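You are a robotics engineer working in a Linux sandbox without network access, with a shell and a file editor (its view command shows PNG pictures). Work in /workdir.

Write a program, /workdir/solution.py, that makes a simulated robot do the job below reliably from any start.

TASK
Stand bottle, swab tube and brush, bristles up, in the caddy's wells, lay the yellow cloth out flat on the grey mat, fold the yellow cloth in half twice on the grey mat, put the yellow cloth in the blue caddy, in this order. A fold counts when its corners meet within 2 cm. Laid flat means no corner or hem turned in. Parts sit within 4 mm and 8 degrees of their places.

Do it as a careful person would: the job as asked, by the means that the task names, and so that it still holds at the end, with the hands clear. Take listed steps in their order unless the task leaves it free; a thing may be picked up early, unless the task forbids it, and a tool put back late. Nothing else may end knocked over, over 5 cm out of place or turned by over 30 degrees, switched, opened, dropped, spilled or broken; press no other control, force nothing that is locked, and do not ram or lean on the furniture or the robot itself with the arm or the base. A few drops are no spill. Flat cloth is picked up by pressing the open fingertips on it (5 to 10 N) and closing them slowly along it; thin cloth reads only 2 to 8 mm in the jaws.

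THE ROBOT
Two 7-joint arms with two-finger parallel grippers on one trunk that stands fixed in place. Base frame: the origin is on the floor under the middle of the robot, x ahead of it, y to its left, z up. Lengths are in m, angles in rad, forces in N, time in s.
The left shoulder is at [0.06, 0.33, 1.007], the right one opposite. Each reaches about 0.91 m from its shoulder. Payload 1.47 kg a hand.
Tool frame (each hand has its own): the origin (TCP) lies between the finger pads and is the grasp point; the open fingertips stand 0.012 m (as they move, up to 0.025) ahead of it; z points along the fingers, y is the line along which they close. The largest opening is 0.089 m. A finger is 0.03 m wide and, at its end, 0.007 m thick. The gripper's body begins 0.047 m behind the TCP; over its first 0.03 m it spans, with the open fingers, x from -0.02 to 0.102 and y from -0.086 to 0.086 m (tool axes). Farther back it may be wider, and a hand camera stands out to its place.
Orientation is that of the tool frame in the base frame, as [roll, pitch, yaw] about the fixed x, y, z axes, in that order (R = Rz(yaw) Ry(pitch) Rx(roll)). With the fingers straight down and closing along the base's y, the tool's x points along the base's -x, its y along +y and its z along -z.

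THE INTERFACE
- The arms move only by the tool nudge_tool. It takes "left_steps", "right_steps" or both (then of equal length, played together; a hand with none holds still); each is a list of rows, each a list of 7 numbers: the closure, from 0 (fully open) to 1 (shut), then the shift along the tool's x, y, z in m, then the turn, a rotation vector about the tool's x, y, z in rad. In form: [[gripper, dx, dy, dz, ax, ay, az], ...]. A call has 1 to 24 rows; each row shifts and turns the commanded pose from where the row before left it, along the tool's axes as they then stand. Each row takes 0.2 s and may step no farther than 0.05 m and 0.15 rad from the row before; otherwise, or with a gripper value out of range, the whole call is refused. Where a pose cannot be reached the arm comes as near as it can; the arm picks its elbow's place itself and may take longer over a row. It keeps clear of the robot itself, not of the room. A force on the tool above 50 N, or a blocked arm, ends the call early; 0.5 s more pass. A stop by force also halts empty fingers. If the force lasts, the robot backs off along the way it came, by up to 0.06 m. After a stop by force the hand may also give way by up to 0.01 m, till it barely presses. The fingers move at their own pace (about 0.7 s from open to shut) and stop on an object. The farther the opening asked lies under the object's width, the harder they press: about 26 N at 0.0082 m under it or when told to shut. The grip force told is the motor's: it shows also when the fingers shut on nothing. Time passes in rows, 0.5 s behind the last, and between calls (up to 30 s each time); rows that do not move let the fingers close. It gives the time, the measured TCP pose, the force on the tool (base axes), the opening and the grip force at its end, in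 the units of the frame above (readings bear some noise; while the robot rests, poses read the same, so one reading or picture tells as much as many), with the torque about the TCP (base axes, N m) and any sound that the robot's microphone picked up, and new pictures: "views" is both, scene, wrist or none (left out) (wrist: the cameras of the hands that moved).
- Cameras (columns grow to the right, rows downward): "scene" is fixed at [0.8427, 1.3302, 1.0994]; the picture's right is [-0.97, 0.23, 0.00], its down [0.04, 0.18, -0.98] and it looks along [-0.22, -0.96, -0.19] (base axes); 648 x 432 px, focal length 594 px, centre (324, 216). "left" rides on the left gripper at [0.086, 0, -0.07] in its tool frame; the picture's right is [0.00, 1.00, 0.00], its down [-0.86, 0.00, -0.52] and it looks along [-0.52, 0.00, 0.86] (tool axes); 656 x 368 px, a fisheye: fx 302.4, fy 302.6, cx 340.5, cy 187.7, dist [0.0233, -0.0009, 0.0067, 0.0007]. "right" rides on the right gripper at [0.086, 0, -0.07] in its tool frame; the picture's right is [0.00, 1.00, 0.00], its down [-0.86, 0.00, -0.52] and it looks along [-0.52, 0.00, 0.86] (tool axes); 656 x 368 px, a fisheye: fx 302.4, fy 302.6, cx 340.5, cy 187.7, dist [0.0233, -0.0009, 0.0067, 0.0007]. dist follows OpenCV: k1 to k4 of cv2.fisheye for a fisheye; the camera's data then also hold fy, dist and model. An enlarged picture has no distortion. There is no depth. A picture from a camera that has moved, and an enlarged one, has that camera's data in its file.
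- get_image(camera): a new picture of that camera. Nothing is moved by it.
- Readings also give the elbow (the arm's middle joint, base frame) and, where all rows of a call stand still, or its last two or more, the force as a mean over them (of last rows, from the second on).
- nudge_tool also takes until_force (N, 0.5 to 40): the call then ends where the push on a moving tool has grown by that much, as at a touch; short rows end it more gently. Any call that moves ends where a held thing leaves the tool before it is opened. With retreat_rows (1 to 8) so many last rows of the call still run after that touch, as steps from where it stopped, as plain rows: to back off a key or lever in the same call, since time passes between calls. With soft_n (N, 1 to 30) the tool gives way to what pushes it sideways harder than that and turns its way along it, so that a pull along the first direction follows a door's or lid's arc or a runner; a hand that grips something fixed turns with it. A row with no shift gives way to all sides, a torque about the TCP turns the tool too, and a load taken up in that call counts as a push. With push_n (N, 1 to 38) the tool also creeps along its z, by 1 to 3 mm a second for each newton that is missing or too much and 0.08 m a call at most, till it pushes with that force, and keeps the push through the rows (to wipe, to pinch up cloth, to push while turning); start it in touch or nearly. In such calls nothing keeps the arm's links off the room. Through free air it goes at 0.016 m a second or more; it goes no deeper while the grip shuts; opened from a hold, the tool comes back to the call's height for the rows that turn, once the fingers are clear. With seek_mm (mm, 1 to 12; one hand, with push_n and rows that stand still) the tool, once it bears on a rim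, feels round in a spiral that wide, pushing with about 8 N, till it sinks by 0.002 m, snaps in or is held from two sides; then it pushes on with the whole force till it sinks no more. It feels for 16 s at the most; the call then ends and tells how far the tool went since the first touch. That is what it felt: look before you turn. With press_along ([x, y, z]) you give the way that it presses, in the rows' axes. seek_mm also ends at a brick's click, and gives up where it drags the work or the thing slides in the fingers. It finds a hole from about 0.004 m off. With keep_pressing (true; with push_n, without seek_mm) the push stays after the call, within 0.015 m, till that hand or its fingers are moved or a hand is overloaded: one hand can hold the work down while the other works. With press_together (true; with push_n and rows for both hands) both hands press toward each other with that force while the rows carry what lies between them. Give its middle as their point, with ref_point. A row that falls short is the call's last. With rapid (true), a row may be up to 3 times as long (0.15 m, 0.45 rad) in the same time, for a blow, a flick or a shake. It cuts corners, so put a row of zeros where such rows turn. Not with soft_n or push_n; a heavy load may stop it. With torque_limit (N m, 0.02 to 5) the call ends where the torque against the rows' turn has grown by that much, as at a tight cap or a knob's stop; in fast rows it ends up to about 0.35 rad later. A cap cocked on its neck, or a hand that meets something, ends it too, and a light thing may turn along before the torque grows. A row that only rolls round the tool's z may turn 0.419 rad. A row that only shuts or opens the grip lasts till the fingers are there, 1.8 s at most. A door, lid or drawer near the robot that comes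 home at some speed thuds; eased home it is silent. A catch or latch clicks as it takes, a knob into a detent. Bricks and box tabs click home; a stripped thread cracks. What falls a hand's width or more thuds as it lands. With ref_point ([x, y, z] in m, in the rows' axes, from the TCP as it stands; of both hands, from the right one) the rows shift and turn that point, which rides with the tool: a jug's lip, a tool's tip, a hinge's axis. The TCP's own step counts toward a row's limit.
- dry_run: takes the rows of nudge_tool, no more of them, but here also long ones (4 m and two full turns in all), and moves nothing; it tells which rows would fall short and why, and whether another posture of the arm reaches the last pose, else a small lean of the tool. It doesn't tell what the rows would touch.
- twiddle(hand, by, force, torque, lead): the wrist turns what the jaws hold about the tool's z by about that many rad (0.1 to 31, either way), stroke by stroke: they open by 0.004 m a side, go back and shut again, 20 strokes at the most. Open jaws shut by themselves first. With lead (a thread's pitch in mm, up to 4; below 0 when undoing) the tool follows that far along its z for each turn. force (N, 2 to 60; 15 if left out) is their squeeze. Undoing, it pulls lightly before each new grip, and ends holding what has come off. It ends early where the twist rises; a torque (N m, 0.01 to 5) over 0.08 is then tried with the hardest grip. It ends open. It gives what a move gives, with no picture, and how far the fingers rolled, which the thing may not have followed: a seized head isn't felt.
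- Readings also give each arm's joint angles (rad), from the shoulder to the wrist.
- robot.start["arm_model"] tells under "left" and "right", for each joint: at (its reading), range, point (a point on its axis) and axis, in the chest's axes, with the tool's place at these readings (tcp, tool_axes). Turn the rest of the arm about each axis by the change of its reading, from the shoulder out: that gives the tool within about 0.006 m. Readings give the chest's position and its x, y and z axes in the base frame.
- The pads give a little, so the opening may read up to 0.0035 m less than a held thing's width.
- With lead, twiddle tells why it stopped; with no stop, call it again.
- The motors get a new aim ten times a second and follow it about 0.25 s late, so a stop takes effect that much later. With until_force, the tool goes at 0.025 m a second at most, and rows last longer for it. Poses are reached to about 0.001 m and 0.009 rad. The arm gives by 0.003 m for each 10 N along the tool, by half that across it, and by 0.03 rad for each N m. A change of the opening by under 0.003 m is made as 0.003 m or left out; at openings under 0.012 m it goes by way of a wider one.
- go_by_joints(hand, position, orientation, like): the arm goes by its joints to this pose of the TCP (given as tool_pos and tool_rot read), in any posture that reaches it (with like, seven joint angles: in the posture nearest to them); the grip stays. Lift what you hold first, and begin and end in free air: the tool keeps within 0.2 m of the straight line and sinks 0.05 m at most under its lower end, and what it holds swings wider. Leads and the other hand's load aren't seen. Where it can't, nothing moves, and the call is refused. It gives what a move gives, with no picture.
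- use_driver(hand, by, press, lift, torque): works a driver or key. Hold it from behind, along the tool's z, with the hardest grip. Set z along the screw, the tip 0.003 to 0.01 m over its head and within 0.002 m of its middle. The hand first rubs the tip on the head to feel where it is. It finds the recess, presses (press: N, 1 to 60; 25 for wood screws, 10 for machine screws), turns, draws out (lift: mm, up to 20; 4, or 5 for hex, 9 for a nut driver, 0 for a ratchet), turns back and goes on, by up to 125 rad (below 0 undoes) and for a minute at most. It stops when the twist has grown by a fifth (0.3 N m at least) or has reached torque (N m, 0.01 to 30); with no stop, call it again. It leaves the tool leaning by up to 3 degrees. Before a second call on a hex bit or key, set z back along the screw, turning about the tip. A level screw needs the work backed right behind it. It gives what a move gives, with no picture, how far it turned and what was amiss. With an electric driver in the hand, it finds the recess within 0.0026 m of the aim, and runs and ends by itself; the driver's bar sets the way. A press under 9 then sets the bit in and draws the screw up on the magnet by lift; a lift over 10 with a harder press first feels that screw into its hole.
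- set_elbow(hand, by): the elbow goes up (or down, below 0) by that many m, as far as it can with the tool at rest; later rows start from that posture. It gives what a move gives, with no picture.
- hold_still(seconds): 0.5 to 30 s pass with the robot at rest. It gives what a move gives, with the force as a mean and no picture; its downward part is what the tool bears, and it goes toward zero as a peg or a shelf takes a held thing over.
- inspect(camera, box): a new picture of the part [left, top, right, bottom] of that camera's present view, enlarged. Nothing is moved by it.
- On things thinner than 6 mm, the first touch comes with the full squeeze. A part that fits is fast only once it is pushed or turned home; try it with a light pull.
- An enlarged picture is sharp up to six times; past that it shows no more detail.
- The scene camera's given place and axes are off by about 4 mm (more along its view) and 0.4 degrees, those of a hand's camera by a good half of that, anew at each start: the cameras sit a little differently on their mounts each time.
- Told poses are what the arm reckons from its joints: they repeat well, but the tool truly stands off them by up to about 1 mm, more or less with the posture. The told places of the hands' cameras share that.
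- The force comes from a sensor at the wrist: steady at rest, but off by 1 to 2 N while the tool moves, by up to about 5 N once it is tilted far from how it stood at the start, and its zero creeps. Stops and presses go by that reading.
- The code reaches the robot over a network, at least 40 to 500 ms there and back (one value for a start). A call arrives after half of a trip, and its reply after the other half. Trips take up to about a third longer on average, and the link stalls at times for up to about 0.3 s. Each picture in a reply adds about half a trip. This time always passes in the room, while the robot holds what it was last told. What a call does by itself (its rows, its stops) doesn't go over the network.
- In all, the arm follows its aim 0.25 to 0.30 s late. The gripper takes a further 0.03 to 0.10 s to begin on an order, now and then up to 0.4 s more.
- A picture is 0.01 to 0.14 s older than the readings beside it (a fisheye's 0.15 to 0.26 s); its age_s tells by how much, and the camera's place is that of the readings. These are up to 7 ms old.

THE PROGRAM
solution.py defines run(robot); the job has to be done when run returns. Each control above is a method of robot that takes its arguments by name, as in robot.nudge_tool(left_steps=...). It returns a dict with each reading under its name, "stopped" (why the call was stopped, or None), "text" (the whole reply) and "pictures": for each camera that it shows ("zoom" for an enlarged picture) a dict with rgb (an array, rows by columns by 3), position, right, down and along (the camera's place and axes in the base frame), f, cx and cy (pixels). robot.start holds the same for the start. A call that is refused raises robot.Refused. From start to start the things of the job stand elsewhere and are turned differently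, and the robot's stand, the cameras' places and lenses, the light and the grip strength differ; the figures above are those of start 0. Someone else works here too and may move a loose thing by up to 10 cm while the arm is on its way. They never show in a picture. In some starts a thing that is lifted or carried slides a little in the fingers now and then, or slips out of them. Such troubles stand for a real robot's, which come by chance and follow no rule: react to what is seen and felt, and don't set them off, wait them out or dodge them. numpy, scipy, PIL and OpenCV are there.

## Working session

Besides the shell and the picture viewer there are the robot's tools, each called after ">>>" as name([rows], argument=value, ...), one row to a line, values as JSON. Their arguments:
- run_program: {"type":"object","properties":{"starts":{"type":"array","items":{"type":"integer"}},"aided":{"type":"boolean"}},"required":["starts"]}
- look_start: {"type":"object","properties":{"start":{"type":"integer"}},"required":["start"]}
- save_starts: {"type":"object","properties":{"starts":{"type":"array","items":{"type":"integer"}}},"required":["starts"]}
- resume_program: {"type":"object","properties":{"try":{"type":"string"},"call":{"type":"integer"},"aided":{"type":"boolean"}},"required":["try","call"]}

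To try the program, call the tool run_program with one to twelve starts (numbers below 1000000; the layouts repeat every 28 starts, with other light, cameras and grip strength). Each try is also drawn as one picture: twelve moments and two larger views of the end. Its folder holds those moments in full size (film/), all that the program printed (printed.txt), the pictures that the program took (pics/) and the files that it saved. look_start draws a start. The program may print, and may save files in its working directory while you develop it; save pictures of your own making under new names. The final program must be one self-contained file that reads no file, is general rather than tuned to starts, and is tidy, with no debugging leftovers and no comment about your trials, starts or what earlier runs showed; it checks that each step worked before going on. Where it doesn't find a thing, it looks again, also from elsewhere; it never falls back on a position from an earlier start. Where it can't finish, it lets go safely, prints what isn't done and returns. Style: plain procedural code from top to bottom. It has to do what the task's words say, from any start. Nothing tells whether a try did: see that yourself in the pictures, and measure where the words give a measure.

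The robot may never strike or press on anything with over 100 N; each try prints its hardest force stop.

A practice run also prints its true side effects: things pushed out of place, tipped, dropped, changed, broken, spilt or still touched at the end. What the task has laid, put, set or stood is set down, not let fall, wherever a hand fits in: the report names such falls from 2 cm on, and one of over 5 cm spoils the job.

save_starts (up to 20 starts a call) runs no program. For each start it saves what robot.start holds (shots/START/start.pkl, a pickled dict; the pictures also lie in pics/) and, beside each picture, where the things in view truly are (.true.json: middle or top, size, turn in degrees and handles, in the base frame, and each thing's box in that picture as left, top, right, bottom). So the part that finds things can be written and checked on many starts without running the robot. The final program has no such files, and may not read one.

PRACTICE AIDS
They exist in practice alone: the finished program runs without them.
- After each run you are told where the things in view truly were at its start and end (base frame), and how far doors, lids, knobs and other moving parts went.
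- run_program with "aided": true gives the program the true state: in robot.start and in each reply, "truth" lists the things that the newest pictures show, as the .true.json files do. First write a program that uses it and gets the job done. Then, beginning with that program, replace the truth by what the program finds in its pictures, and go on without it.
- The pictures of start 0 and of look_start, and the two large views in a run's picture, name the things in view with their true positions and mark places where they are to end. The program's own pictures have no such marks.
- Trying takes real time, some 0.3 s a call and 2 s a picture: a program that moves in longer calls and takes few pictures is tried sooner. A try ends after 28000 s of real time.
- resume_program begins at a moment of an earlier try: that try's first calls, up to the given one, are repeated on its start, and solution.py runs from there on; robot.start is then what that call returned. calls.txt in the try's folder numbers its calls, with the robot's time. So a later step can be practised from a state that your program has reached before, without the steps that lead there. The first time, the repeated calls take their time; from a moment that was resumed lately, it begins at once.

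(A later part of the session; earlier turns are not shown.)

View /workdir/out/t.jpg

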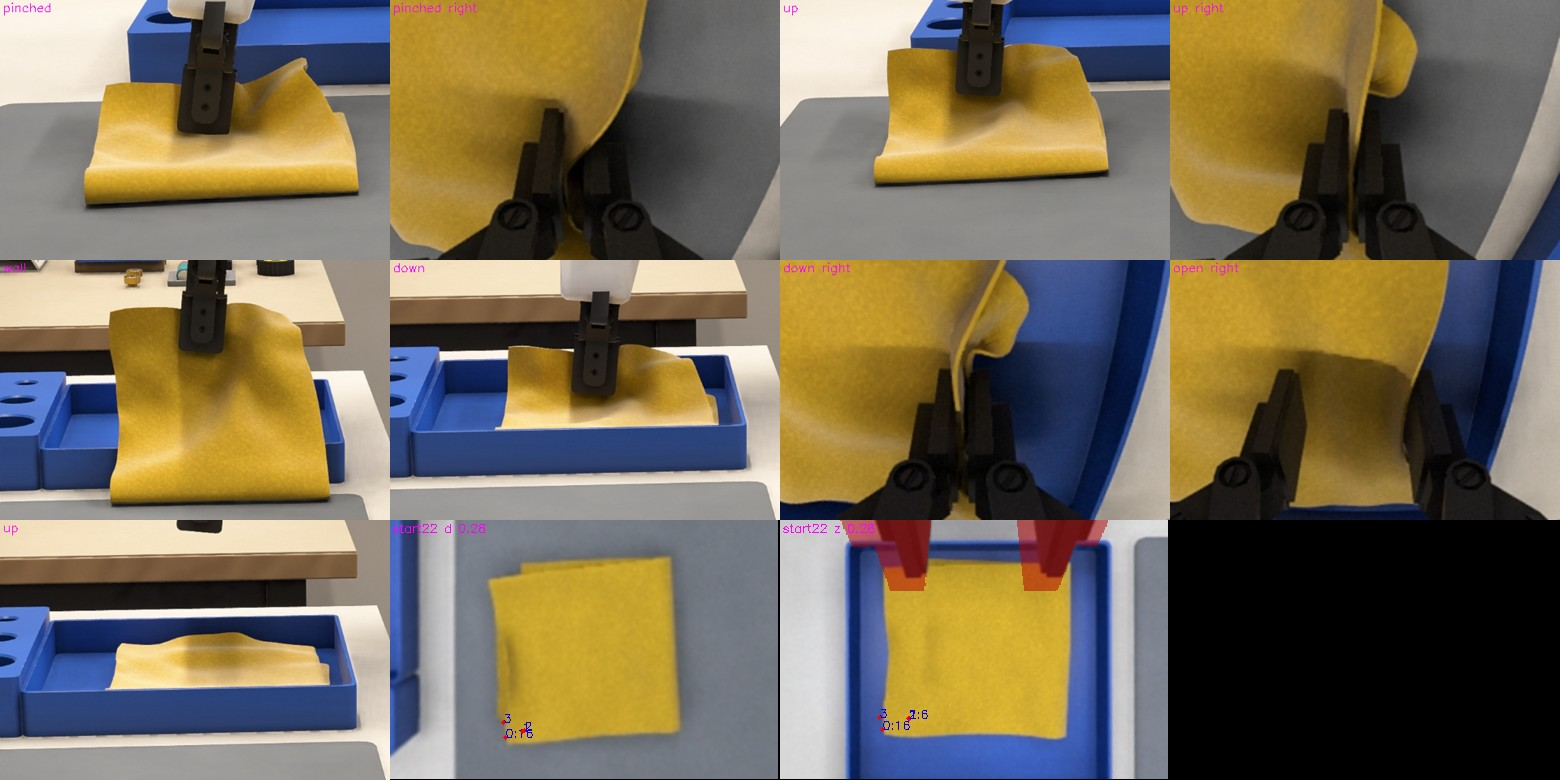

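```bash
cd /workdir && sed -n '/^def note_obstacles/,/^def find_item/p' src/items.py
```

```text
def note_obstacles(cam):
    """Remember what stands about in this view, as (x, y, radius, top) posts."""
    for name in ITEMS:
        item = glimpse(cam, name)
        if item is not None and name not in WORLD["done"]:
            WORLD["things"][name] = item
    view = top_view(cam, WORLD["table"] + 0.01, *BENCH, 0.012)
    cloth = patches(view, coloured(view, "yellow"), 0.004)
    if cloth:
        depth = ndimage.distance_transform_edt(cloth[0])[cloth[0]] * view["res"]
        WORLD["heap"] = np.column_stack([places(view, cloth[0]), np.full(len(depth), 0.006), WORLD["table"] + np.minimum(0.06, 1.5 * depth)])


def obstacles(name):
    posts = [np.array([[0, 0, 0, 0.0]]), WORLD["heap"]]
    for key, item in WORLD["things"].items():
        spec = ITEMS[key]
        for s in [] if key == name else np.linspace(0, spec["length"], 1 if item["stands"] else 9):
            top = item["foot"][2] + (spec["length"] if item["stands"] else spec["radius"])
            posts.append([vec((item["foot"] + s * item["axis"])[:2], spec["radius"], top)])
    middle, ahead = tray()
    side = ahead[::-1] * [-1, 1]
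    for t in np.linspace(-1, 1, 15):
        for a, b in ((t, -1), (t, 1), (-1, t), (1, t), (1.25, t), (1.5, t)):
            posts.append([vec(middle + 0.106 * (a * ahead + b * side), 0.004, WORLD["table"] + BLOCK)])
    return np.vstack(posts)


def hand_points(opening):
    """Points on the outside of the fingers, the gripper's body and its camera, in the tool frame."""
    half = opening / 2
    body = [[x, side * y, z] for side in (-1, 1) for x in (-0.015, 0, 0.015)
            for y, z in ((half, 0.024), (half + 0.008, 0.024), (half + 0.012, 0), (half + 0.025, -0.025), (half + 0.042, -0.047))]
    body += [[x, y, -0.047] for x in (0.03, 0.065, 0.102) for y in (-0.02, 0.02)]
    return np.array(body + [[-0.04, y, -0.09] for y in (-0.05, 0, 0.05)])


def clearance(p, R, opening, posts):
    """The least gap between the open hand and the posts."""
    points = p + hand_points(opening) @ R.T
    beside = np.linalg.norm(points[:, None, :2] - posts[:, :2], axis=2) - posts[:, 2]
    return float(np.maximum(beside, points[:, None, 2] - posts[:, 3]).min())


def grip_pose(name, item, heading, tilt):
    spec, R = ITEMS[name], lean(heading, tilt)
    spot = item["foot"] + spec["hold"] * item["axis"]
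    if item["stands"]:
        return spot - 0.006 * R[:, 2], R
    low = floor_at(spot) + max(0.0012, spec["radius"] - 0.012)
    return vec((spot - 0.02 * R[:, 2])[:2], low + tip_drop(R, 2 * spec["radius"])), R


def choose_grip(hand, name, item, upright):
    """The best way for a hand to take a thing, as (heading, tilt), or None. upright: it is to go into its well."""
    spec, out = ITEMS[name], outward(hand, item["foot"])
    if item["stands"]:
        turns = np.linspace(-0.7, 0.7, 5) if upright else np.linspace(-1.6, 1.6, 17)
        ways = [(out + t, tilt) for t in turns for tilt in ([LOOK_TILT] if upright else [LOOK_TILT, 0.25, 0, 0.8])]
    elif upright:
        ways = [(bearing(item["axis"]), spec["back"])] if -1.3 < wrap(bearing(item["axis"]) - out) < -0.7 and item.get("laid") else []
    else:
        ways = [(bearing(item["axis"]), tilt) for tilt in (0, 0.3, 0.6)]
        if abs(wrap(ways[0][0] - out)) > 2.3:
            ways = [(heading + np.pi, tilt) for heading, tilt in ways]
    posts, best = obstacles(name), (-np.inf, None)
    for heading, tilt in ways:
        p, R = grip_pose(name, item, heading, tilt)
        room = clearance(p, R, 2 * spec["radius"] + 0.024, posts)
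        turn = abs(wrap(heading - out))
        score = min(room, 0.02) - 0.002 * turn * (1 + 2 * tilt) - 0.002 * abs(tilt - (LOOK_TILT if item["stands"] else 0))
        if min(spare_reach(hand, p, R), spare_reach(hand, p + 0.05 * UP, R)) > 0.008 and turn < 2.5 and score > best[0]:
            best = (score, (heading, tilt))
    return best[1]


def look_at_item(hand, name, item):
    """Look down on a thing from close by till it is under the camera; None if it is not there."""
    spec = ITEMS[name]
    xy = middle_of(name, item)
    for _ in range(4):
        cam = look(hand, xy, 0.27)
        below = cam["position"][:2]
        item = see_brush(cam, xy, 0.2, 0.0006) if name == "brush" else None
        if item is None:
            at, size = see_mark(cam, name, xy, 0.07 if name == "brush" else 0.16, 0.0005, floor_at(xy))
            if at is None or name == "brush" and not 0.75 < size < 1.6:
                return None
            item = standing(vec(at, floor_at(at))) if size > 0.82 or name == "brush" else see_fallen(cam, name, at)
            if size > 1.2:
                item["foot"][2] = WORLD["table"] + BLOCK
        if item is None:
            return None
        moved, xy = norm(middle_of(name, item) - xy), middle_of(name, item)
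        if norm(xy - below) < 0.025 or moved < 0.004:
            WORLD["things"][name] = item
            return item
    return None


def worker_for(xy):
    return min(HANDS, key=lambda h: norm(xy - SHOULDER[h][:2]) - (0.08 if h == "right" else 0))


def find_item(name):
```

```bash
cd /workdir; ls; ls src tools; wc -l src/*.py; cat src/base.py
```

```text
out
pics
runs
shots
solution.py
src
start0
tools
src:
base.py
bench.py
c1.py
c2.py
c3.py
c4.py
c5.py
c6.py
c7.py
c8.py
cdev.py
cloth_move.py
cloth_see.py
dev.py
e1.py
e2.py
e3.py
e4.py
e5.py
e6.py
items.py

tools:
build.py
geo.py
kin.py
mont.py
off.py
snaps.py
summ.py
sv.py
t1.py
  327 src/base.py
  186 src/bench.py
   44 src/c1.py
   42 src/c2.py
   23 src/c3.py
   21 src/c4.py
   23 src/c5.py
   33 src/c6.py
   18 src/c7.py
   19 src/c8.py
   79 src/cdev.py
  130 src/cloth_move.py
   62 src/cloth_see.py
   34 src/dev.py
   26 src/e1.py
   24 src/e2.py
   16 src/e3.py
   17 src/e4.py
   12 src/e5.py
    9 src/e6.py
  469 src/items.py
 1614 total
"""Stand bottle, swab tube and brush in the caddy, then spread, fold and put away the yellow cloth."""
import cv2
import numpy as np
from scipy import ndimage, optimize
from scipy.spatial.transform import Rotation as Rot

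HANDS = ("left", "right")
SIGN = {"left": 1, "right": -1}
SHOULDER = {"left": np.array([0.06, 0.33, 1.007]), "right": np.array([0.06, -0.33, 1.007])}
UP = np.array([0.0, 0.0, 1.0])
OPEN = 0.089
CAMERA = np.array([0.086, 0.0, -0.07])  # a hand camera's place in its tool frame
LOOK_TILT = 0.545  # the tool's lean at which its camera looks straight down

NOW = {}  # the newest readings
GRIP = {}  # the closure last asked of each hand
RIG = {}  # the robot and what has been measured of its cameras
WORLD = {}  # what has been measured of the bench


class Trouble(Exception):
    """A step cannot be finished."""


# ---------------------------------------------------------------- geometry

def vec(*parts):
    return np.hstack(parts).astype(float)


def norm(v):
    return float(np.linalg.norm(v))


def unit(v):
    return np.asarray(v, float) / max(norm(v), 1e-9)


def toward(angle):
    return np.array([np.cos(angle), np.sin(angle)])


def bearing(v):
    return float(np.arctan2(v[1], v[0]))


def wrap(angle):
    return (angle + np.pi) % (2 * np.pi) - np.pi


def cross(a, b):
    return a[..., 0] * b[..., 1] - a[..., 1] * b[..., 0]


def rotv(v):
    return Rot.from_rotvec(v).as_matrix()


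def lean(heading, tilt):
    """Tool axes with the camera toward heading, the fingers leaning that way by tilt and closing level."""
    return rotv([0, 0, heading]) @ rotv([0, -tilt, 0]) @ np.diag([1.0, -1.0, -1.0])


def outward(hand, xy):
    return bearing(np.asarray(xy)[:2] - SHOULDER[hand][:2])


def spare_reach(hand, p, R):
    """How far the arm is from being stretched out at this tool pose."""
    back = p - 0.247 * R[:, 2] - SHOULDER[hand]
    return 0.649 - norm(back - 0.076 * unit(back - (back @ R[:, 2]) * R[:, 2]))


def tip_ahead(opening):
    """How far the fingertips stand ahead of the TCP."""
    return float(np.interp(opening, [0, 0.022, 0.045, 0.067, OPEN], [0.0246, 0.025, 0.0236, 0.0195, 0.0123]))


def tip_drop(R, opening):
    """How far the fingertips' lowest corner lies under the TCP."""
    return -R[2, 2] * tip_ahead(opening) + 0.015 * abs(R[2, 0])


def closure(opening):
    return 1 - opening / OPEN


def gap_to_segment(p, a, b):
    t = np.clip((p - a) @ (b - a) / max((b - a) @ (b - a), 1e-12), 0, 1)
    return np.linalg.norm(p - a - np.multiply.outer(t, b - a), axis=-1)


# ---------------------------------------------------------------- motion

def call(name, **args):
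    reply = getattr(RIG["robot"], name)(**args)
    NOW.update(reply)
    return reply


def pose(hand):
    return vec(NOW[hand + "_tool_pos"]), Rot.from_euler("xyz", NOW[hand + "_tool_rot"]).as_matrix()


def width(hand):
    return NOW[hand + "_gripper_width"]


def play(rows, **options):
    """Play rows for one or both hands; returns why they were stopped, or None."""
    total = len(next(iter(rows.values())))
    size = int(np.ceil(total / np.ceil(total / 24)))
    for k in range(0, total, size):
        part = {h + "_steps": np.array(rows[h][k:k + size], float).tolist() for h in rows}
        if call("nudge_tool", **part, **options)["stopped"]:
            break
    return NOW["stopped"]


def move(paths, step=0.045, turn=0.14, rest=0, **options):
    """Follow paths, hand -> [(position, axes), ...]; two hands pass their n-th poses together."""
    at = {h: pose(h) for h in paths}
    rows = {h: [] for h in paths}
    for k in range(max(len(path) for path in paths.values())):
        goal = {h: path[min(k, len(path) - 1)] for h, path in paths.items()}
        spin = {h: Rot.from_matrix(at[h][1].T @ goal[h][1]).as_rotvec() for h in paths}
        n = int(max(max(norm(goal[h][0] - at[h][0]) / step, norm(spin[h]) / turn) for h in paths)) + 1
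        for h in paths:
            p, R = at[h]
            for _ in range(n):
                rows[h].append([GRIP[h], *(R.T @ (goal[h][0] - p) / n), *(spin[h] / n)])
                R = R @ rotv(spin[h] / n)
            at[h] = goal[h]
    for h in paths:
        rows[h] += [[GRIP[h], 0, 0, 0, 0, 0, 0]] * rest
    return play(rows, **options)


def go(hand, p, R=None, **options):
    return move({hand: [(p, pose(hand)[1] if R is None else R)]}, **options)


def shift(hand, by, **options):
    return go(hand, pose(hand)[0] + by, **options)


def jaws(hands, to, rows=1, **options):
    """Bring the closure of one hand, or of several, to a value in so many rows."""
    steps = {}
    for h in [hands] if isinstance(hands, str) else hands:
        steps[h] = [[g, 0, 0, 0, 0, 0, 0] for g in np.linspace(GRIP[h], to, rows + 1)[1:]]
        GRIP[h] = to
    return play(steps, **options)


def within_reach(hand, p, R):
    """p, drawn toward the shoulder as far as the arm needs."""
    p = vec(p)
    while spare_reach(hand, p, R) < 0.012 and norm((p - SHOULDER[hand])[:2]) > 0.3:
        p[:2] -= 0.004 * toward(outward(hand, p))
    return p


def twist(hand, p, R):
    """How far the camera's side is turned from pointing away from the shoulder."""
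    return wrap(bearing(np.cross(UP, R[:, 1])) - outward(hand, p))


def unwind(hand, p, R):
    """Go to a pose by the joints, into the plain posture: elbow up, wrist untwisted."""
    like = [-SIGN[hand] * outward(hand, p), 0.1, 0.0, 2.0, 0.0, 0.8, SIGN[hand] * twist(hand, p, R)]
    try:
        call("go_by_joints", hand=hand, position=p.tolist(), orientation=Rot.from_matrix(R).as_euler("xyz").tolist(), like=like)
    except RIG["robot"].Refused:
        go(hand, p, R)


def travel(hand, p, R, over=0.17, **options):
    """Go to a pose by a way that keeps the TCP so far over the bench between its ends."""
    p0, R0 = pose(hand)
    z = WORLD["table"] + over
    way = [(within_reach(hand, vec(p0[:2], z), R0), R0)] if p0[2] < z - 0.005 else []
    high = within_reach(hand, vec(p[:2], max(p[2], z)), R)
    last = [(p, R)] if norm(p - high) > 0.001 else []
    if abs(twist(hand, p, R)) < 1.7 and abs(twist(hand, p, R) - twist(hand, p0, R0)) < 2.4:
        if move({hand: way + [(high, R)] + last}, **options) or norm(pose(hand)[0] - p) < 0.01:
            return NOW["stopped"]
        print('travel fell short', hand, pose(hand)[0], p, NOW[hand + "_joint angles"])  # DEV
        p0, R0 = pose(hand)
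        way = [(within_reach(hand, vec(p0[:2], z), R0), R0)] if p0[2] < z - 0.005 else []
    if way:
        move({hand: way})
    unwind(hand, high, R)
    return move({hand: [(p, R)]}, **options)


def view_pose(hand, xy, height, heading=None):
    """The tool pose that puts the hand's camera so high over xy, or as near as the arm reaches."""
    R = lean(outward(hand, xy) if heading is None else heading, LOOK_TILT)
    return within_reach(hand, vec(xy[:2], WORLD["table"] + height) - R @ CAMERA, R), R


def park_pose(hand):
    xy = vec(0.50, 0.50 if hand == "left" else -0.36)
    return vec(xy, WORLD["table"] + 0.26), lean(0, LOOK_TILT)


def park(hand, plain=False):
    """Send a hand to its own side; its arm is untwisted there if asked, or if it needs it."""
    if norm(pose(hand)[0] - park_pose(hand)[0]) > 0.02:
        travel(hand, *park_pose(hand))
    joints = NOW[hand + "_joint angles"]
    print('park', hand, joints)  # DEV
    if plain or max(abs(joints[2]), abs(joints[4]), abs(joints[6])) > 1.6:
        unwind(hand, *park_pose(hand))


def other(hand):
    return "right" if hand == "left" else "left"


def make_room(hand, xy):
    """Send the other hand away if it is near where this one is going."""
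    if gap_to_segment(pose(other(hand))[0][:2], pose(hand)[0][:2], xy[:2]) < 0.36:
        park(other(hand))


# ---------------------------------------------------------------- pictures

def picture(hand):
    """A picture from a hand at rest, with the measured error of its mount taken out."""
    cam = dict(call("get_image", camera=hand)["pictures"][hand], tool=pose(hand), opening=width(hand))
    return corrected(cam, RIG[hand])


def corrected(cam, error):
    """error: the camera's shift and turn in the tool frame and the share by which its focal length is off."""
    R = cam["tool"][1]
    turn = rotv(R @ error[3:6])
    out = dict(cam, position=cam["position"] + R @ error[:3], f=cam["f"] * (1 + error[6]), fy=cam["fy"] * (1 + error[6]))
    out.update({k: turn @ cam[k] for k in ("right", "down", "along")})
    return out


def look(hand, xy, height, heading=None):
    make_room(hand, xy)
    GRIP[hand] = 0.0
    travel(hand, *view_pose(hand, xy, height, heading), over=min(0.17, height - 0.104), rest=2)
    return picture(hand)


def project(cam, points):
    d = np.asarray(points, float) - cam["position"]
    x, y, z = d @ cam["right"], d @ cam["down"], d @ cam["along"]
    r = np.hypot(x, y)
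    a = np.arctan2(r, z)
    s = a * np.polyval([*cam["dist"][::-1], 1], a * a) / np.maximum(r, 1e-9)
    return np.stack([cam["cx"] + cam["f"] * x * s, cam["cy"] + cam["fy"] * y * s], -1)


def clear_view(cam):
    """The pixels that the hand's own fingers do not hide."""
    mask = np.ones(cam["rgb"].shape[:2], np.uint8)
    p, R = cam["tool"]
    half, tip = cam["opening"] / 2, tip_ahead(cam["opening"])
    for side in (-1, 1):
        for x, y0, y1, z0, z1 in ((0.017, -0.002, 0.01, tip - 0.03, tip + 0.002), (0.018, -0.002, 0.016, tip - 0.06, tip - 0.022),
                                  (0.022, -0.002, 0.04, tip - 0.09, tip - 0.045)):
            box = np.array([[a, side * (half + b), c] for a in (-x, x) for b in (y0, y1) for c in (z0, z1)])
            cv2.fillConvexPoly(mask, cv2.convexHull(project(cam, p + box @ R.T).astype(np.int32)), 0)
    v, u = np.indices(mask.shape)
    mask[np.hypot(u - cam["cx"], v - cam["cy"]) > 1.08 * cam["f"]] = 0
    return mask


def balanced(cam):
    """The picture scaled so that the white bench reads about 1 in each colour."""
    rgb = cv2.GaussianBlur(cam["rgb"], (0, 0), 0.6).astype(np.float32)
    flat = rgb[::3, ::3].reshape(-1, 3)
    pale = flat[flat.min(1) > 0.68 * flat.max(1)]
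    return rgb / pale[pale.sum(1) >= np.percentile(pale.sum(1), 85)].mean(0)


def top_view(cam, z, centre, half, res):
    """The picture as a map of the level plane at z: rows go along x, columns along y."""
    half = np.broadcast_to(half, 2)
    origin = np.asarray(centre)[:2] - half
    X, Y = np.meshgrid(*(origin[i] + res * np.arange(int(2 * half[i] / res) + 1) for i in range(2)), indexing="ij")
    uv = project(cam, np.dstack([X, Y, np.full_like(X, z)])).astype(np.float32)
    rgb = cv2.remap(balanced(cam), uv, None, cv2.INTER_LINEAR)
    seen = cv2.remap(clear_view(cam), uv, None, cv2.INTER_NEAREST) > 0
    return {"rgb": rgb, "seen": seen, "origin": origin, "res": res, "z": z, "eye": cam["position"]}


def places(view, mask):
    return view["origin"] + view["res"] * np.argwhere(mask)


def sample(view, layer, xy):
    index = np.moveaxis((np.asarray(xy) - view["origin"]) / view["res"], -1, 0)
    return ndimage.map_coordinates(np.asarray(layer, np.float32), index, order=1)


def coloured(view, colour):
    hue, sat, val = cv2.split(cv2.cvtColor(view["rgb"], cv2.COLOR_RGB2HSV))
    mid, span, least = {"red": (0, 16, 0.4), "brown": (32, 16, 0.3), "yellow": (45, 17, 0.3), "cloth": (48, 8, 0.62),
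                        "green": (135, 35, 0.25), "blue": (220, 22, 0.35)}[colour]
    return view["seen"] & (np.abs((hue - mid + 180) % 360 - 180) < span) & (sat > least) & (val > 0.1)


def patches(view, mask, least):
    """The connected parts of a mask that cover at least so many square metres, largest first."""
    labels, count = ndimage.label(mask)
    areas = np.bincount(labels.ravel(), minlength=count + 1)[1:] * view["res"] ** 2
    return [labels == k + 1 for k in np.argsort(-areas) if areas[k] >= least]


def opened(view, mask, size):
    n = 2 * int(size / view["res"] / 2) + 1
    return cv2.morphologyEx(mask.astype(np.uint8), cv2.MORPH_OPEN, cv2.getStructuringElement(cv2.MORPH_ELLIPSE, (n, n))) > 0


def box_of(points):
    """Middle, direction of the long side, length and breadth of the least rectangle round points."""
    c = cv2.boxPoints(cv2.minAreaRect((points * 1000).astype(np.float32))).astype(float) / 1000
    a, b = sorted((c[1] - c[0], c[2] - c[1]), key=norm, reverse=True)
    return c.mean(0), unit(a), norm(a), norm(b)
```

```bash
cd /workdir; cat src/bench.py; cat src/cloth_see.py; cat src/cloth_move.py
```

```text
# ---------------------------------------------------------------- the caddy and the mat

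BLOCK = 0.04  # height of the caddy's block of wells
WELL_AT = np.array([0.0695, 0.0, -0.06])  # bottle, tube and brush well along that block
WELL_RADIUS = np.array([0.021, 0.0142, 0.008])
TRAY_BACK = 0.136  # from the row of wells to the middle of the tray
CADDY = (0.272, 0.216)
MAT = 0.356
BENCH = (np.array([0.74, 0.1]), np.array([0.3, 0.66]))  # middle and half size of the region searched


def rim_contrast(view, shade, middles, radius):
    """How much darker the picture gets across circles about middles; poor if any side lacks the step."""
    ring = toward(np.linspace(0, 2 * np.pi, 48, endpoint=False)).T
    gap = max(0.0008, 1.2 * view["res"])
    outer, inner = (middles[..., None, :] + (radius + d) * ring for d in (gap, -gap))
    step = np.clip(sample(view, shade, outer) - sample(view, shade, inner), -0.3, 0.45)
    return (step * (sample(view, view["seen"], outer) > 0.5)).mean(-1)


def blue_shade(view):
    return cv2.GaussianBlur(np.log(view["rgb"][..., 2] + 0.03), (0, 0), 0.0003 / view["res"])


def spot_wells(cam):
    """Search a wide view for the row of wells; returns their rough places with the rim's height, or None."""
    best = (0.1, None)
    for z in WORLD["table"] + BLOCK + np.array([0, -0.02, 0.02]):
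        wide = top_view(cam, z, *BENCH, 0.003)
        for patch in patches(wide, coloured(wide, "blue"), 0.015)[:2]:
            middle = places(wide, patch).mean(0)
            view = top_view(cam, z, middle, 0.2, 0.001)
            shade = blue_shade(view)
            inside = ndimage.binary_erosion(ndimage.binary_fill_holes(coloured(view, "blue")), iterations=8)
            fit = np.full((3, *inside.shape), -0.3, np.float32)
            for k in range(3):
                fit[k][inside] = rim_contrast(view, shade, places(view, inside), WELL_RADIUS[k])
            near = ndimage.maximum_filter(fit, (1, 5, 5))
            peaks = (fit[1] == near[1]) & (fit[1] > 0.06)
            ways = toward(np.linspace(0, 2 * np.pi, 240, endpoint=False)).T
            for xy in places(view, peaks):
                score = np.min([sample(view, near[k], xy + WELL_AT[k] * ways) for k in range(3)], 0)
                if score.max() > best[0]:
                    way = unit(ways[score > 0.98 * score.max()].mean(0))
                    best = (score.max(), np.array([vec(xy + at * way, z) for at in WELL_AT]))
    return best[1]


def fit_well(cam, guess, radius, within=0.008):
    """The middle of the well's rim near guess, or None."""
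    view = top_view(cam, guess[2], guess, radius + within + 0.006, 0.00025)
    shade = blue_shade(view)
    offsets = np.arange(-within, within, 0.0006)
    grid = guess[:2] + np.dstack(np.meshgrid(offsets, offsets)).reshape(-1, 2)
    start = vec(grid[np.argmax(rim_contrast(view, shade, grid, radius))], radius) * 1000
    found = optimize.minimize(lambda v: -rim_contrast(view, shade, v[:2] / 1000, v[2] / 1000), start, method="Nelder-Mead",
                              options={"initial_simplex": start + np.vstack([np.zeros(3), 0.5 * np.eye(3)]), "xatol": 0.02})
    ring = found.x[:2] / 1000 + (radius + 0.002) * toward(np.linspace(0, 6.2, 32)).T
    if -found.fun < 0.15 or abs(found.x[2] / 1000 - radius) > 0.0025 or sample(view, coloured(view, "blue"), ring).mean() < 0.8:
        return None
    return vec(found.x[:2] / 1000, guess[2])


def survey_poses(hand):
    """Wide views of the bench, the hand's own half first."""
    side = 1 if hand == "left" else -1
    for x, y, turn in ((0.61, 0.3, 0), (0.54, 0.16, 0), (0.70, 0.42, 0), (0.62, 0.05, -0.5), (0.56, 0.48, 0.3)):
        yield vec(x, 0.12 + side * y), 0.37, side * turn


def find_caddy(hand="right"):
    for xy, height, heading in survey_poses(hand):
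        wells = spot_wells(look(hand, xy, height, heading))
        if wells is not None:
            return wells
    raise Trouble("the caddy was not found")


def calibrate_on_wells(hand="right"):
    """Look at the wells from several sides; solve for their places and for the error of the camera's mount."""
    for _ in range(3):
        wells = find_caddy(hand)
        sights = []
        for k, height, turn in ((1, 0.27, 0.0), (0, 0.2, -0.95), (1, 0.19, 0.0), (2, 0.2, 0.95)):
            cam = look(hand, wells[k], height, outward(hand, wells[k]) + turn)
            found = [fit_well(cam, wells[j], WELL_RADIUS[j], 0.012) for j in range(3)]
            sights += [(cam, j, project(cam, found[j])) for j in range(3) if found[j] is not None]
        if len(sights) < 9:
            continue
        spread = vec([0.003] * 3, [0.005] * 3, 0.01)

        def misfit(v):
            points = np.column_stack([v[7:13].reshape(3, 2), np.full(3, v[13])])
            pixels = [project(corrected(cam, v[:7] * spread), points[j]) - uv for cam, j, uv in sights]
            return vec(*pixels, 0.5 * v[:7], (v[13] - WORLD["table"] - BLOCK) / WORLD["table_doubt"])

        found = optimize.least_squares(misfit, vec(np.zeros(7), wells[:, :2].ravel(), wells[0, 2]), loss="soft_l1", x_scale="jac")
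        if np.percentile(np.abs(found.fun), 85) < 2:
            RIG[hand] = found.x[:7] * spread
            WORLD["wells"] = np.column_stack([found.x[7:13].reshape(3, 2), np.full(3, found.x[13])])
            print("calib", RIG[hand], WORLD["wells"], np.abs(found.fun).max(), len(sights))  # DEV
            return
    raise Trouble("the caddy's wells could not be measured")


def tray():
    """The middle of the caddy's tray and the direction from there to the wells."""
    wells = WORLD["wells"][:, :2]
    row = unit(wells[0] - wells[2])
    ahead = vec(row[1], -row[0])
    return wells[1] + 0.0075 * row - TRAY_BACK * ahead, ahead


def find_wells_again(hand="right"):
    """Place the wells anew by the caddy's outline, which shows also when they are filled."""
    middle, ahead = tray()
    for xy, height, heading in [(middle + 0.02 * ahead, 0.37, 0.0), *survey_poses(hand)]:
        view = top_view(look(hand, xy, height, heading), WORLD["table"] + 0.03, *BENCH, 0.0015)
        for patch in patches(view, opened(view, coloured(view, "blue"), 0.003), 0.02):
            middle, way, length, breadth = box_of(places(view, patch))
            print('caddy box', middle, way, length, breadth)  # DEV
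            if abs(length - CADDY[0]) < 0.02 and abs(breadth - CADDY[1]) < 0.02:
                ahead = way * np.sign(way @ ahead)
                WORLD["wells"][:, :2] = middle + (TRAY_BACK - 0.028) * ahead + np.outer(WELL_AT - 0.0075, [-ahead[1], ahead[0]])
                return
    raise Trouble("the caddy was not found")


def fit_mat(cam):
    """Middle and turn of the grey mat, from the darker square on the white bench; None if it is not in view."""
    view = top_view(cam, WORLD["table"] + 0.002, *BENCH, 0.002)
    _, sat, val = cv2.split(cv2.cvtColor(view["rgb"], cv2.COLOR_RGB2HSV))
    shade = cv2.GaussianBlur(np.log(val + 0.03), (0, 0), 0.7)
    plain = view["seen"] & (sat < 0.25)
    along = np.linspace(-0.46, 0.46, 24) * MAT

    def edges(v, gap):
        middle, turn = v[..., None, :2], v[..., None, 2]
        steps = []
        for k in range(4):
            n = np.stack([np.cos(turn + k * np.pi / 2), np.sin(turn + k * np.pi / 2)], -1)
            line = middle + along[:, None] * (n[..., ::-1] * [-1, 1])
            outer, inner = line + (MAT / 2 + gap) * n, line + (MAT / 2 - gap) * n
            usable = (sample(view, plain, outer) > 0.9) & (sample(view, plain, inner) > 0.9)
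            steps.append((np.clip(sample(view, shade, outer) - sample(view, shade, inner), -0.2, 0.35) * usable).mean(-1))
        return np.array(steps)

    axes = [np.arange(m - h + 0.15, m + h - 0.15, 0.012) for m, h in zip(*BENCH)] + [np.arange(-0.75, 0.8, 0.075)]
    grid = np.stack(np.meshgrid(*axes), -1).reshape(-1, 3)
    v = grid[np.argmax(edges(grid, 0.012).sum(0))]
    for gap, size in ((0.008, 0.003), (0.004, 0.001)):
        grid = v + size * np.stack(np.meshgrid(*[np.arange(-4, 5)] * 3), -1).reshape(-1, 3) * [1, 1, 4]
        score = edges(grid, gap).sum(0)
        v = grid[score > 0.99 * score.max()].mean(0)
    return v if np.sort(edges(v, 0.005))[1] > 0.1 else None


def find_mat(hand="right"):
    """Find the mat, and the bench's near edge beside it."""
    for xy, height, heading in [(vec(0.68, 0.04), 0.38, 0.0), *survey_poses(hand)]:
        cam = look(hand, xy, height, heading)
        mat = fit_mat(cam)
        if mat is not None:
            view = top_view(cam, WORLD["table"], mat, 0.35, 0.003)
            white = patches(view, view["seen"] & (view["rgb"].min(2) > 0.72), 0.002)
            WORLD.update(mat=mat, edge=min([mat[0] - MAT / 2] + [np.percentile(places(view, m)[:, 0], 0.5) for m in white[:2]]))
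            return
    raise Trouble("the grey mat was not found")


def on_mat(x, y):
    """The base-frame place of a point given from the mat's middle, along the mat's sides."""
    mat = WORLD["mat"]
    return mat[:2] + x * toward(mat[2]) + y * toward(mat[2] + np.pi / 2)


def feel_height(hand, xy):
    """Touch the bare mat at xy with a fingertip; returns the height of its top."""
    GRIP[hand] = closure(0.022)
    R = lean(outward(hand, xy), 0)
    travel(hand, vec(xy, WORLD["table"] + 0.06), R)
    if not shift(hand, -0.07 * UP, step=0.005, until_force=4):
        raise Trouble("the mat was not felt where it was seen")
    z = pose(hand)[0][2] - tip_ahead(width(hand))
    shift(hand, 0.05 * UP)
    return z
# ---------------------------------------------------------------- seeing the cloth

SIDE = 0.298
PITCH = 0.002  # the spacing of the points of an outline


def see_cloth(cam, centre, half, res=0.001, rise=0.003):
    """The cloth in a top view: its mask, and its outline as evenly spaced points that run anticlockwise; or None."""
    view = top_view(cam, WORLD["table"] + rise, centre, half, res)
    red, green, blue = cv2.split(view["rgb"])
    yellow = (np.minimum(red, green) - blue) / np.maximum(np.maximum(red, green), 0.05)
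    x = view["origin"][0] + res * np.arange(len(red))[:, None]
    mask = view["seen"] & (yellow > np.where(x < WORLD["edge"], 0.5, 0.34)) & (red > 0.08) & (green < 1.1 * red)
    mask |= ~opened(view, ~mask, 0.014) & view["seen"] & (yellow > 0.12)  # the sheen on a crest is pale
    found = [m for m in patches(view, opened(view, mask, 0.003), 0.0006) if np.percentile(yellow[m], 70) > 0.5]
    if not found:
        return None
    mask = ndimage.binary_fill_holes(found[0])
    line = max(cv2.findContours(mask.astype(np.uint8), cv2.RETR_EXTERNAL, cv2.CHAIN_APPROX_NONE)[0], key=len)[:, 0, ::-1]
    line = view["origin"] + res * ndimage.gaussian_filter1d(line.astype(float), 1.2, axis=0, mode="wrap")
    if cross(line, np.roll(line, -1, 0)).sum() < 0:
        line = line[::-1]
    run = np.cumsum(np.linalg.norm(line - np.roll(line, 1, 0), axis=1))
    line = np.column_stack([np.interp(np.arange(0, run[-1], PITCH), run, line[:, i], period=run[-1]) for i in range(2)])
    free = sample(view, ndimage.binary_erosion(view["seen"], iterations=3), line) > 0.9
    view.update(mask=mask, line=line, free=free, area=mask.sum() * res ** 2, middle=places(view, mask).mean(0))
    return view


def fit_line(points):
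    """Middle and direction (from the first point on) of the line through points, and their scatter about it."""
    middle = points.mean(0)
    _, size, axes = np.linalg.svd(points - middle, full_matrices=False)
    return middle, axes[0] * np.sign(axes[0] @ (points[-1] - points[0])), size[1] / np.sqrt(len(points))


def meet(a, u, b, v):
    return a + u * cross(b - a, v) / cross(u, v)


def tips(view):
    """The outline's jutting points; doubt is low where one looks like a true corner that lies flat."""
    line, count = view["line"], len(view["line"])
    back, on = np.roll(line, 9, 0) - line, np.roll(line, -9, 0) - line
    angle = np.arctan2(cross(on, back), (on * back).sum(1)) % (2 * np.pi)
    shade = cv2.GaussianBlur(np.log(view["rgb"][..., 0] + 0.03), (0, 0), 0.0015 / view["res"])
    found = []
    for i in np.flatnonzero((angle == ndimage.minimum_filter1d(angle, 19, mode="wrap")) & (angle < 2.55)):
        arms = [(i + side * np.arange(3, 22)) % count for side in (-1, 1)]
        if not view["free"][np.hstack([arm[:12] for arm in arms])].all():
            continue
        (a, u, rough_a), (b, v, rough_b) = (fit_line(line[arm[view["free"][arm]]]) for arm in arms)
        spread, inward = np.arctan2(cross(v, u), u @ v) % (2 * np.pi), unit(u + v)
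        if spread > 2.7:
            continue
        blunt = norm(meet(a, u, b, v) - line[i]) if spread > 0.3 else 0.02
        patch = line[i] + np.array([r * toward(bearing(inward) + t * spread) for r in np.linspace(0.012, 0.045, 8) for t in np.linspace(-0.33, 0.33, 7)])
        parts = [abs(spread - np.pi / 2) / 0.2, max(blunt - 0.002, 0) / 0.003, (rough_a + rough_b) / 0.0012, sample(view, shade, patch).std() / 0.04]
        found.append({"at": meet(a, u, b, v) if blunt < 0.004 else line[i], "inward": inward, "doubt": sum(parts), "index": i,
                      "parts": np.array(parts),  # DEV
                      })
    return found
# ---------------------------------------------------------------- handling the cloth

PINCH = 0.048  # the opening with which a corner is pinched
INSET = 0.031  # how far inside the corner the pinch is centred
SPAN = 0.22  # between two hands that hold neighbouring corners taut


def look_at_cloth(hand, xy, heading=None):
    """The cloth from high above xy, as see_cloth gives it; the camera stands back so that the fingers hide nothing."""
    heading = outward(hand, xy) if heading is None else heading
    return see_cloth(look(hand, xy - 0.06 * toward(heading), 0.38, heading), xy, 0.36)


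def holds_cloth(hand):
    return GRIP[hand] == 1 and width(hand) > 0.0009


def pinch_pose(hand, xy, heading, opening=PINCH):
    """The least leaning tool pose that has the fingertips on the bench about xy, or None."""
    for tilt in np.arange(0, 0.8, 0.05) * np.sign(np.cos(heading - outward(hand, xy))):
        R = lean(heading, tilt)
        touch = tip_ahead(opening) * R[:, 2] - np.clip(0.06 * tilt, -0.009, 0.009) * R[:, 0]
        p = vec(xy - touch[:2], WORLD["table"] + 0.002 + tip_drop(R, opening))
        if spare_reach(hand, p + 0.05 * UP, R) > 0.008:
            return (p, R) if abs(twist(hand, p, R)) < 2.75 else None
    return None


def corner_grip(hand, tip, side):
    """The pose for pinching a corner along its middle line, the camera on the given side of that line."""
    return pinch_pose(hand, tip["at"] + INSET * tip["inward"], bearing(tip["inward"]) + side * np.pi / 2)


def hover(hand, tip, side):
    """Go over a corner and measure it from close by; returns the pose for pinching it, or None if it is gone."""
    p, R = corner_grip(hand, tip, side)
    GRIP[hand] = 0.0
    travel(hand, p + 0.05 * UP, R, over=0.13, rest=2)
    view = see_cloth(picture(hand), tip["at"], 0.1, 0.0006)
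    near = [t for t in (tips(view) if view else []) if norm(t["at"] - tip["at"]) < 0.016]
    print('hover', hand, tip["at"], tip["inward"], [(t["at"], t["inward"], round(t["doubt"], 1)) for t in near], NOW[hand + "_joint angles"])  # DEV
    if near:
        tip = dict(tip, at=min(near, key=lambda t: t["doubt"])["at"])
    elif view is None or np.linalg.norm(view["line"] - tip["at"], axis=1).min() > 0.008:
        return None
    return corner_grip(hand, tip, side)


def pinch(poses, opening=PINCH):
    """Press the fingertips on the cloth and close them along it; poses: hand -> pose."""
    for hand, (p, R) in poses.items():
        GRIP[hand] = closure(opening)
        move({hand: [(vec(p[:2], pose(hand)[0][2]), R), (p + 0.015 * UP, R)]}, step=0.015)
        go(hand, p - 0.008 * UP, R, step=0.005, until_force=3)
        press = {"push_n": 7, "press_along": (-UP @ R).tolist()}
        jaws(hand, GRIP[hand], rows=2, **press)
        jaws(hand, 1.0, rows=11, **press)
        shift(hand, 0.008 * UP)
        show('pinched', hand)  # DEV
    return all(map(holds_cloth, poses))


def hold_pose(hand, tip, heading, tilt=0.0):
    """The tool pose with its shut fingertips at tip, leaning away from the shoulder by tilt or as much more as needed."""
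    axis = vec(toward(outward(hand, tip) - np.pi / 2), 0)
    for angle in np.arange(tilt, 1.3, 0.03):
        R = rotv(angle * axis) @ lean(heading, 0)
        p = tip - tip_ahead(0) * R[:, 2] + 0.015 * abs(R[2, 0]) * UP
        if spare_reach(hand, p, R) > 0.02:
            break
    return within_reach(hand, p, R), R


def fingertips(hand):
    p, R = pose(hand)
    return p + tip_ahead(width(hand)) * R[:, 2]


def draw(paths, step=0.025):
    """Move hands that hold the cloth along paths; False if one of them lost it or did not arrive."""
    move(paths, step=step, turn=0.12)
    if step<0.021 or NOW['stopped']: show('drawn'); print('   ', [NOW[h + "_joint angles"] for h in paths], [round(norm(pose(h)[0] - paths[h][-1][0]), 3) for h in paths])  # DEV
    return all(holds_cloth(h) and norm(pose(h)[0] - paths[h][-1][0]) < 0.015 for h in paths)


def release(hands):
    jaws(hands, closure(PINCH), rows=4)
    move({h: [(within_reach(h, pose(h)[0] + 0.06 * UP, pose(h)[1]), pose(h)[1])] for h in hands}, step=0.015)


def over_mat(x, y, height):
    return vec(on_mat(x, y), WORLD["table"] + 0.002 + height)


def trail(hand):
    """Hang the held cloth from one hand and draw it out over the mat, so that its edges run straight from the hand."""
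    side, start = SIGN[hand], fingertips(hand)
    way = toward(side * 1.35)
    heading = bearing(way) - side * np.pi / 2
    first = on_mat(-0.06, -side * 0.175)
    spots = [(start[:2] + 0.3 * (on_mat(0, 0) - start[:2]), 0.28), (on_mat(-0.06, 0), 0.42), (first, 0.42)]
    spots += [(first + run * way, height) for run, height in ((0.02, 0.36), (0.13, 0.22), (0.26, 0.1), (0.39, 0.02), (0.375, 0.015))]
    turns = [wrap(bearing(np.cross(UP, pose(hand)[1][:, 1])) - heading) * 0.5] + [0] * 7
    return draw({hand: [hold_pose(hand, vec(xy, WORLD["table"] + height), heading + turn) for (xy, height), turn in zip(spots, turns)]})


def lay_out(away):
    """Hang the cloth from both hands and lay it on the mat, the held edge ending on the near side or, with away, on the far side."""
    ahead = 1 if away else -1
    tips_now = {h: fingertips(h) for h in HANDS}
    middle, across = (tips_now["left"] + tips_now["right"])[:2] / 2, (tips_now["left"] - tips_now["right"])[:2]
    span, turn = norm(across) - 0.002, wrap(bearing(across) - WORLD["mat"][2] - np.pi / 2)
    headings = {h: WORLD["mat"][2] - ahead * SIGN[h] * np.pi / 4 for h in HANDS}
    twists = {h: wrap(bearing(np.cross(UP, pose(h)[1][:, 1])) - headings[h]) for h in HANDS}

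    def both(xy, height, span, left_over=0.0):
        half = span / 2 * toward(WORLD["mat"][2] + np.pi / 2 + left_over * turn)
        return [hold_pose(h, vec(xy + SIGN[h] * half, WORLD["table"] + 0.002 + height), headings[h] + left_over * twists[h]) for h in HANDS]

    def run(steps, **options):
        return draw({h: [s[k] for s in steps] for k, h in enumerate(HANDS)}, **options)

    centre = on_mat(-0.02, -0.01)
    if not run([both(middle + t * (centre - middle), 0.04 + 0.34 * t, span - 0.01 * np.sin(np.pi * t), 1 - t) for t in np.linspace(0.2, 1, 5)]):
        return False
    picture('left'); cl('hang')  # DEV
    end = ahead * (SIDE / 2 - 0.039) - 0.01
    steps = [both(on_mat(end - ahead * back, -0.01), height, span - slack) for back, height, slack in
             ((0.27, 0.31, 0), (0.27, 0.255, 0), (0.23, 0.215, 0), (0.15, 0.135, 0), (0.07, 0.065, 0), (-0.008, 0.022, 0), (0, 0.002, 0.012))]
    return run(steps, step=0.02)
```

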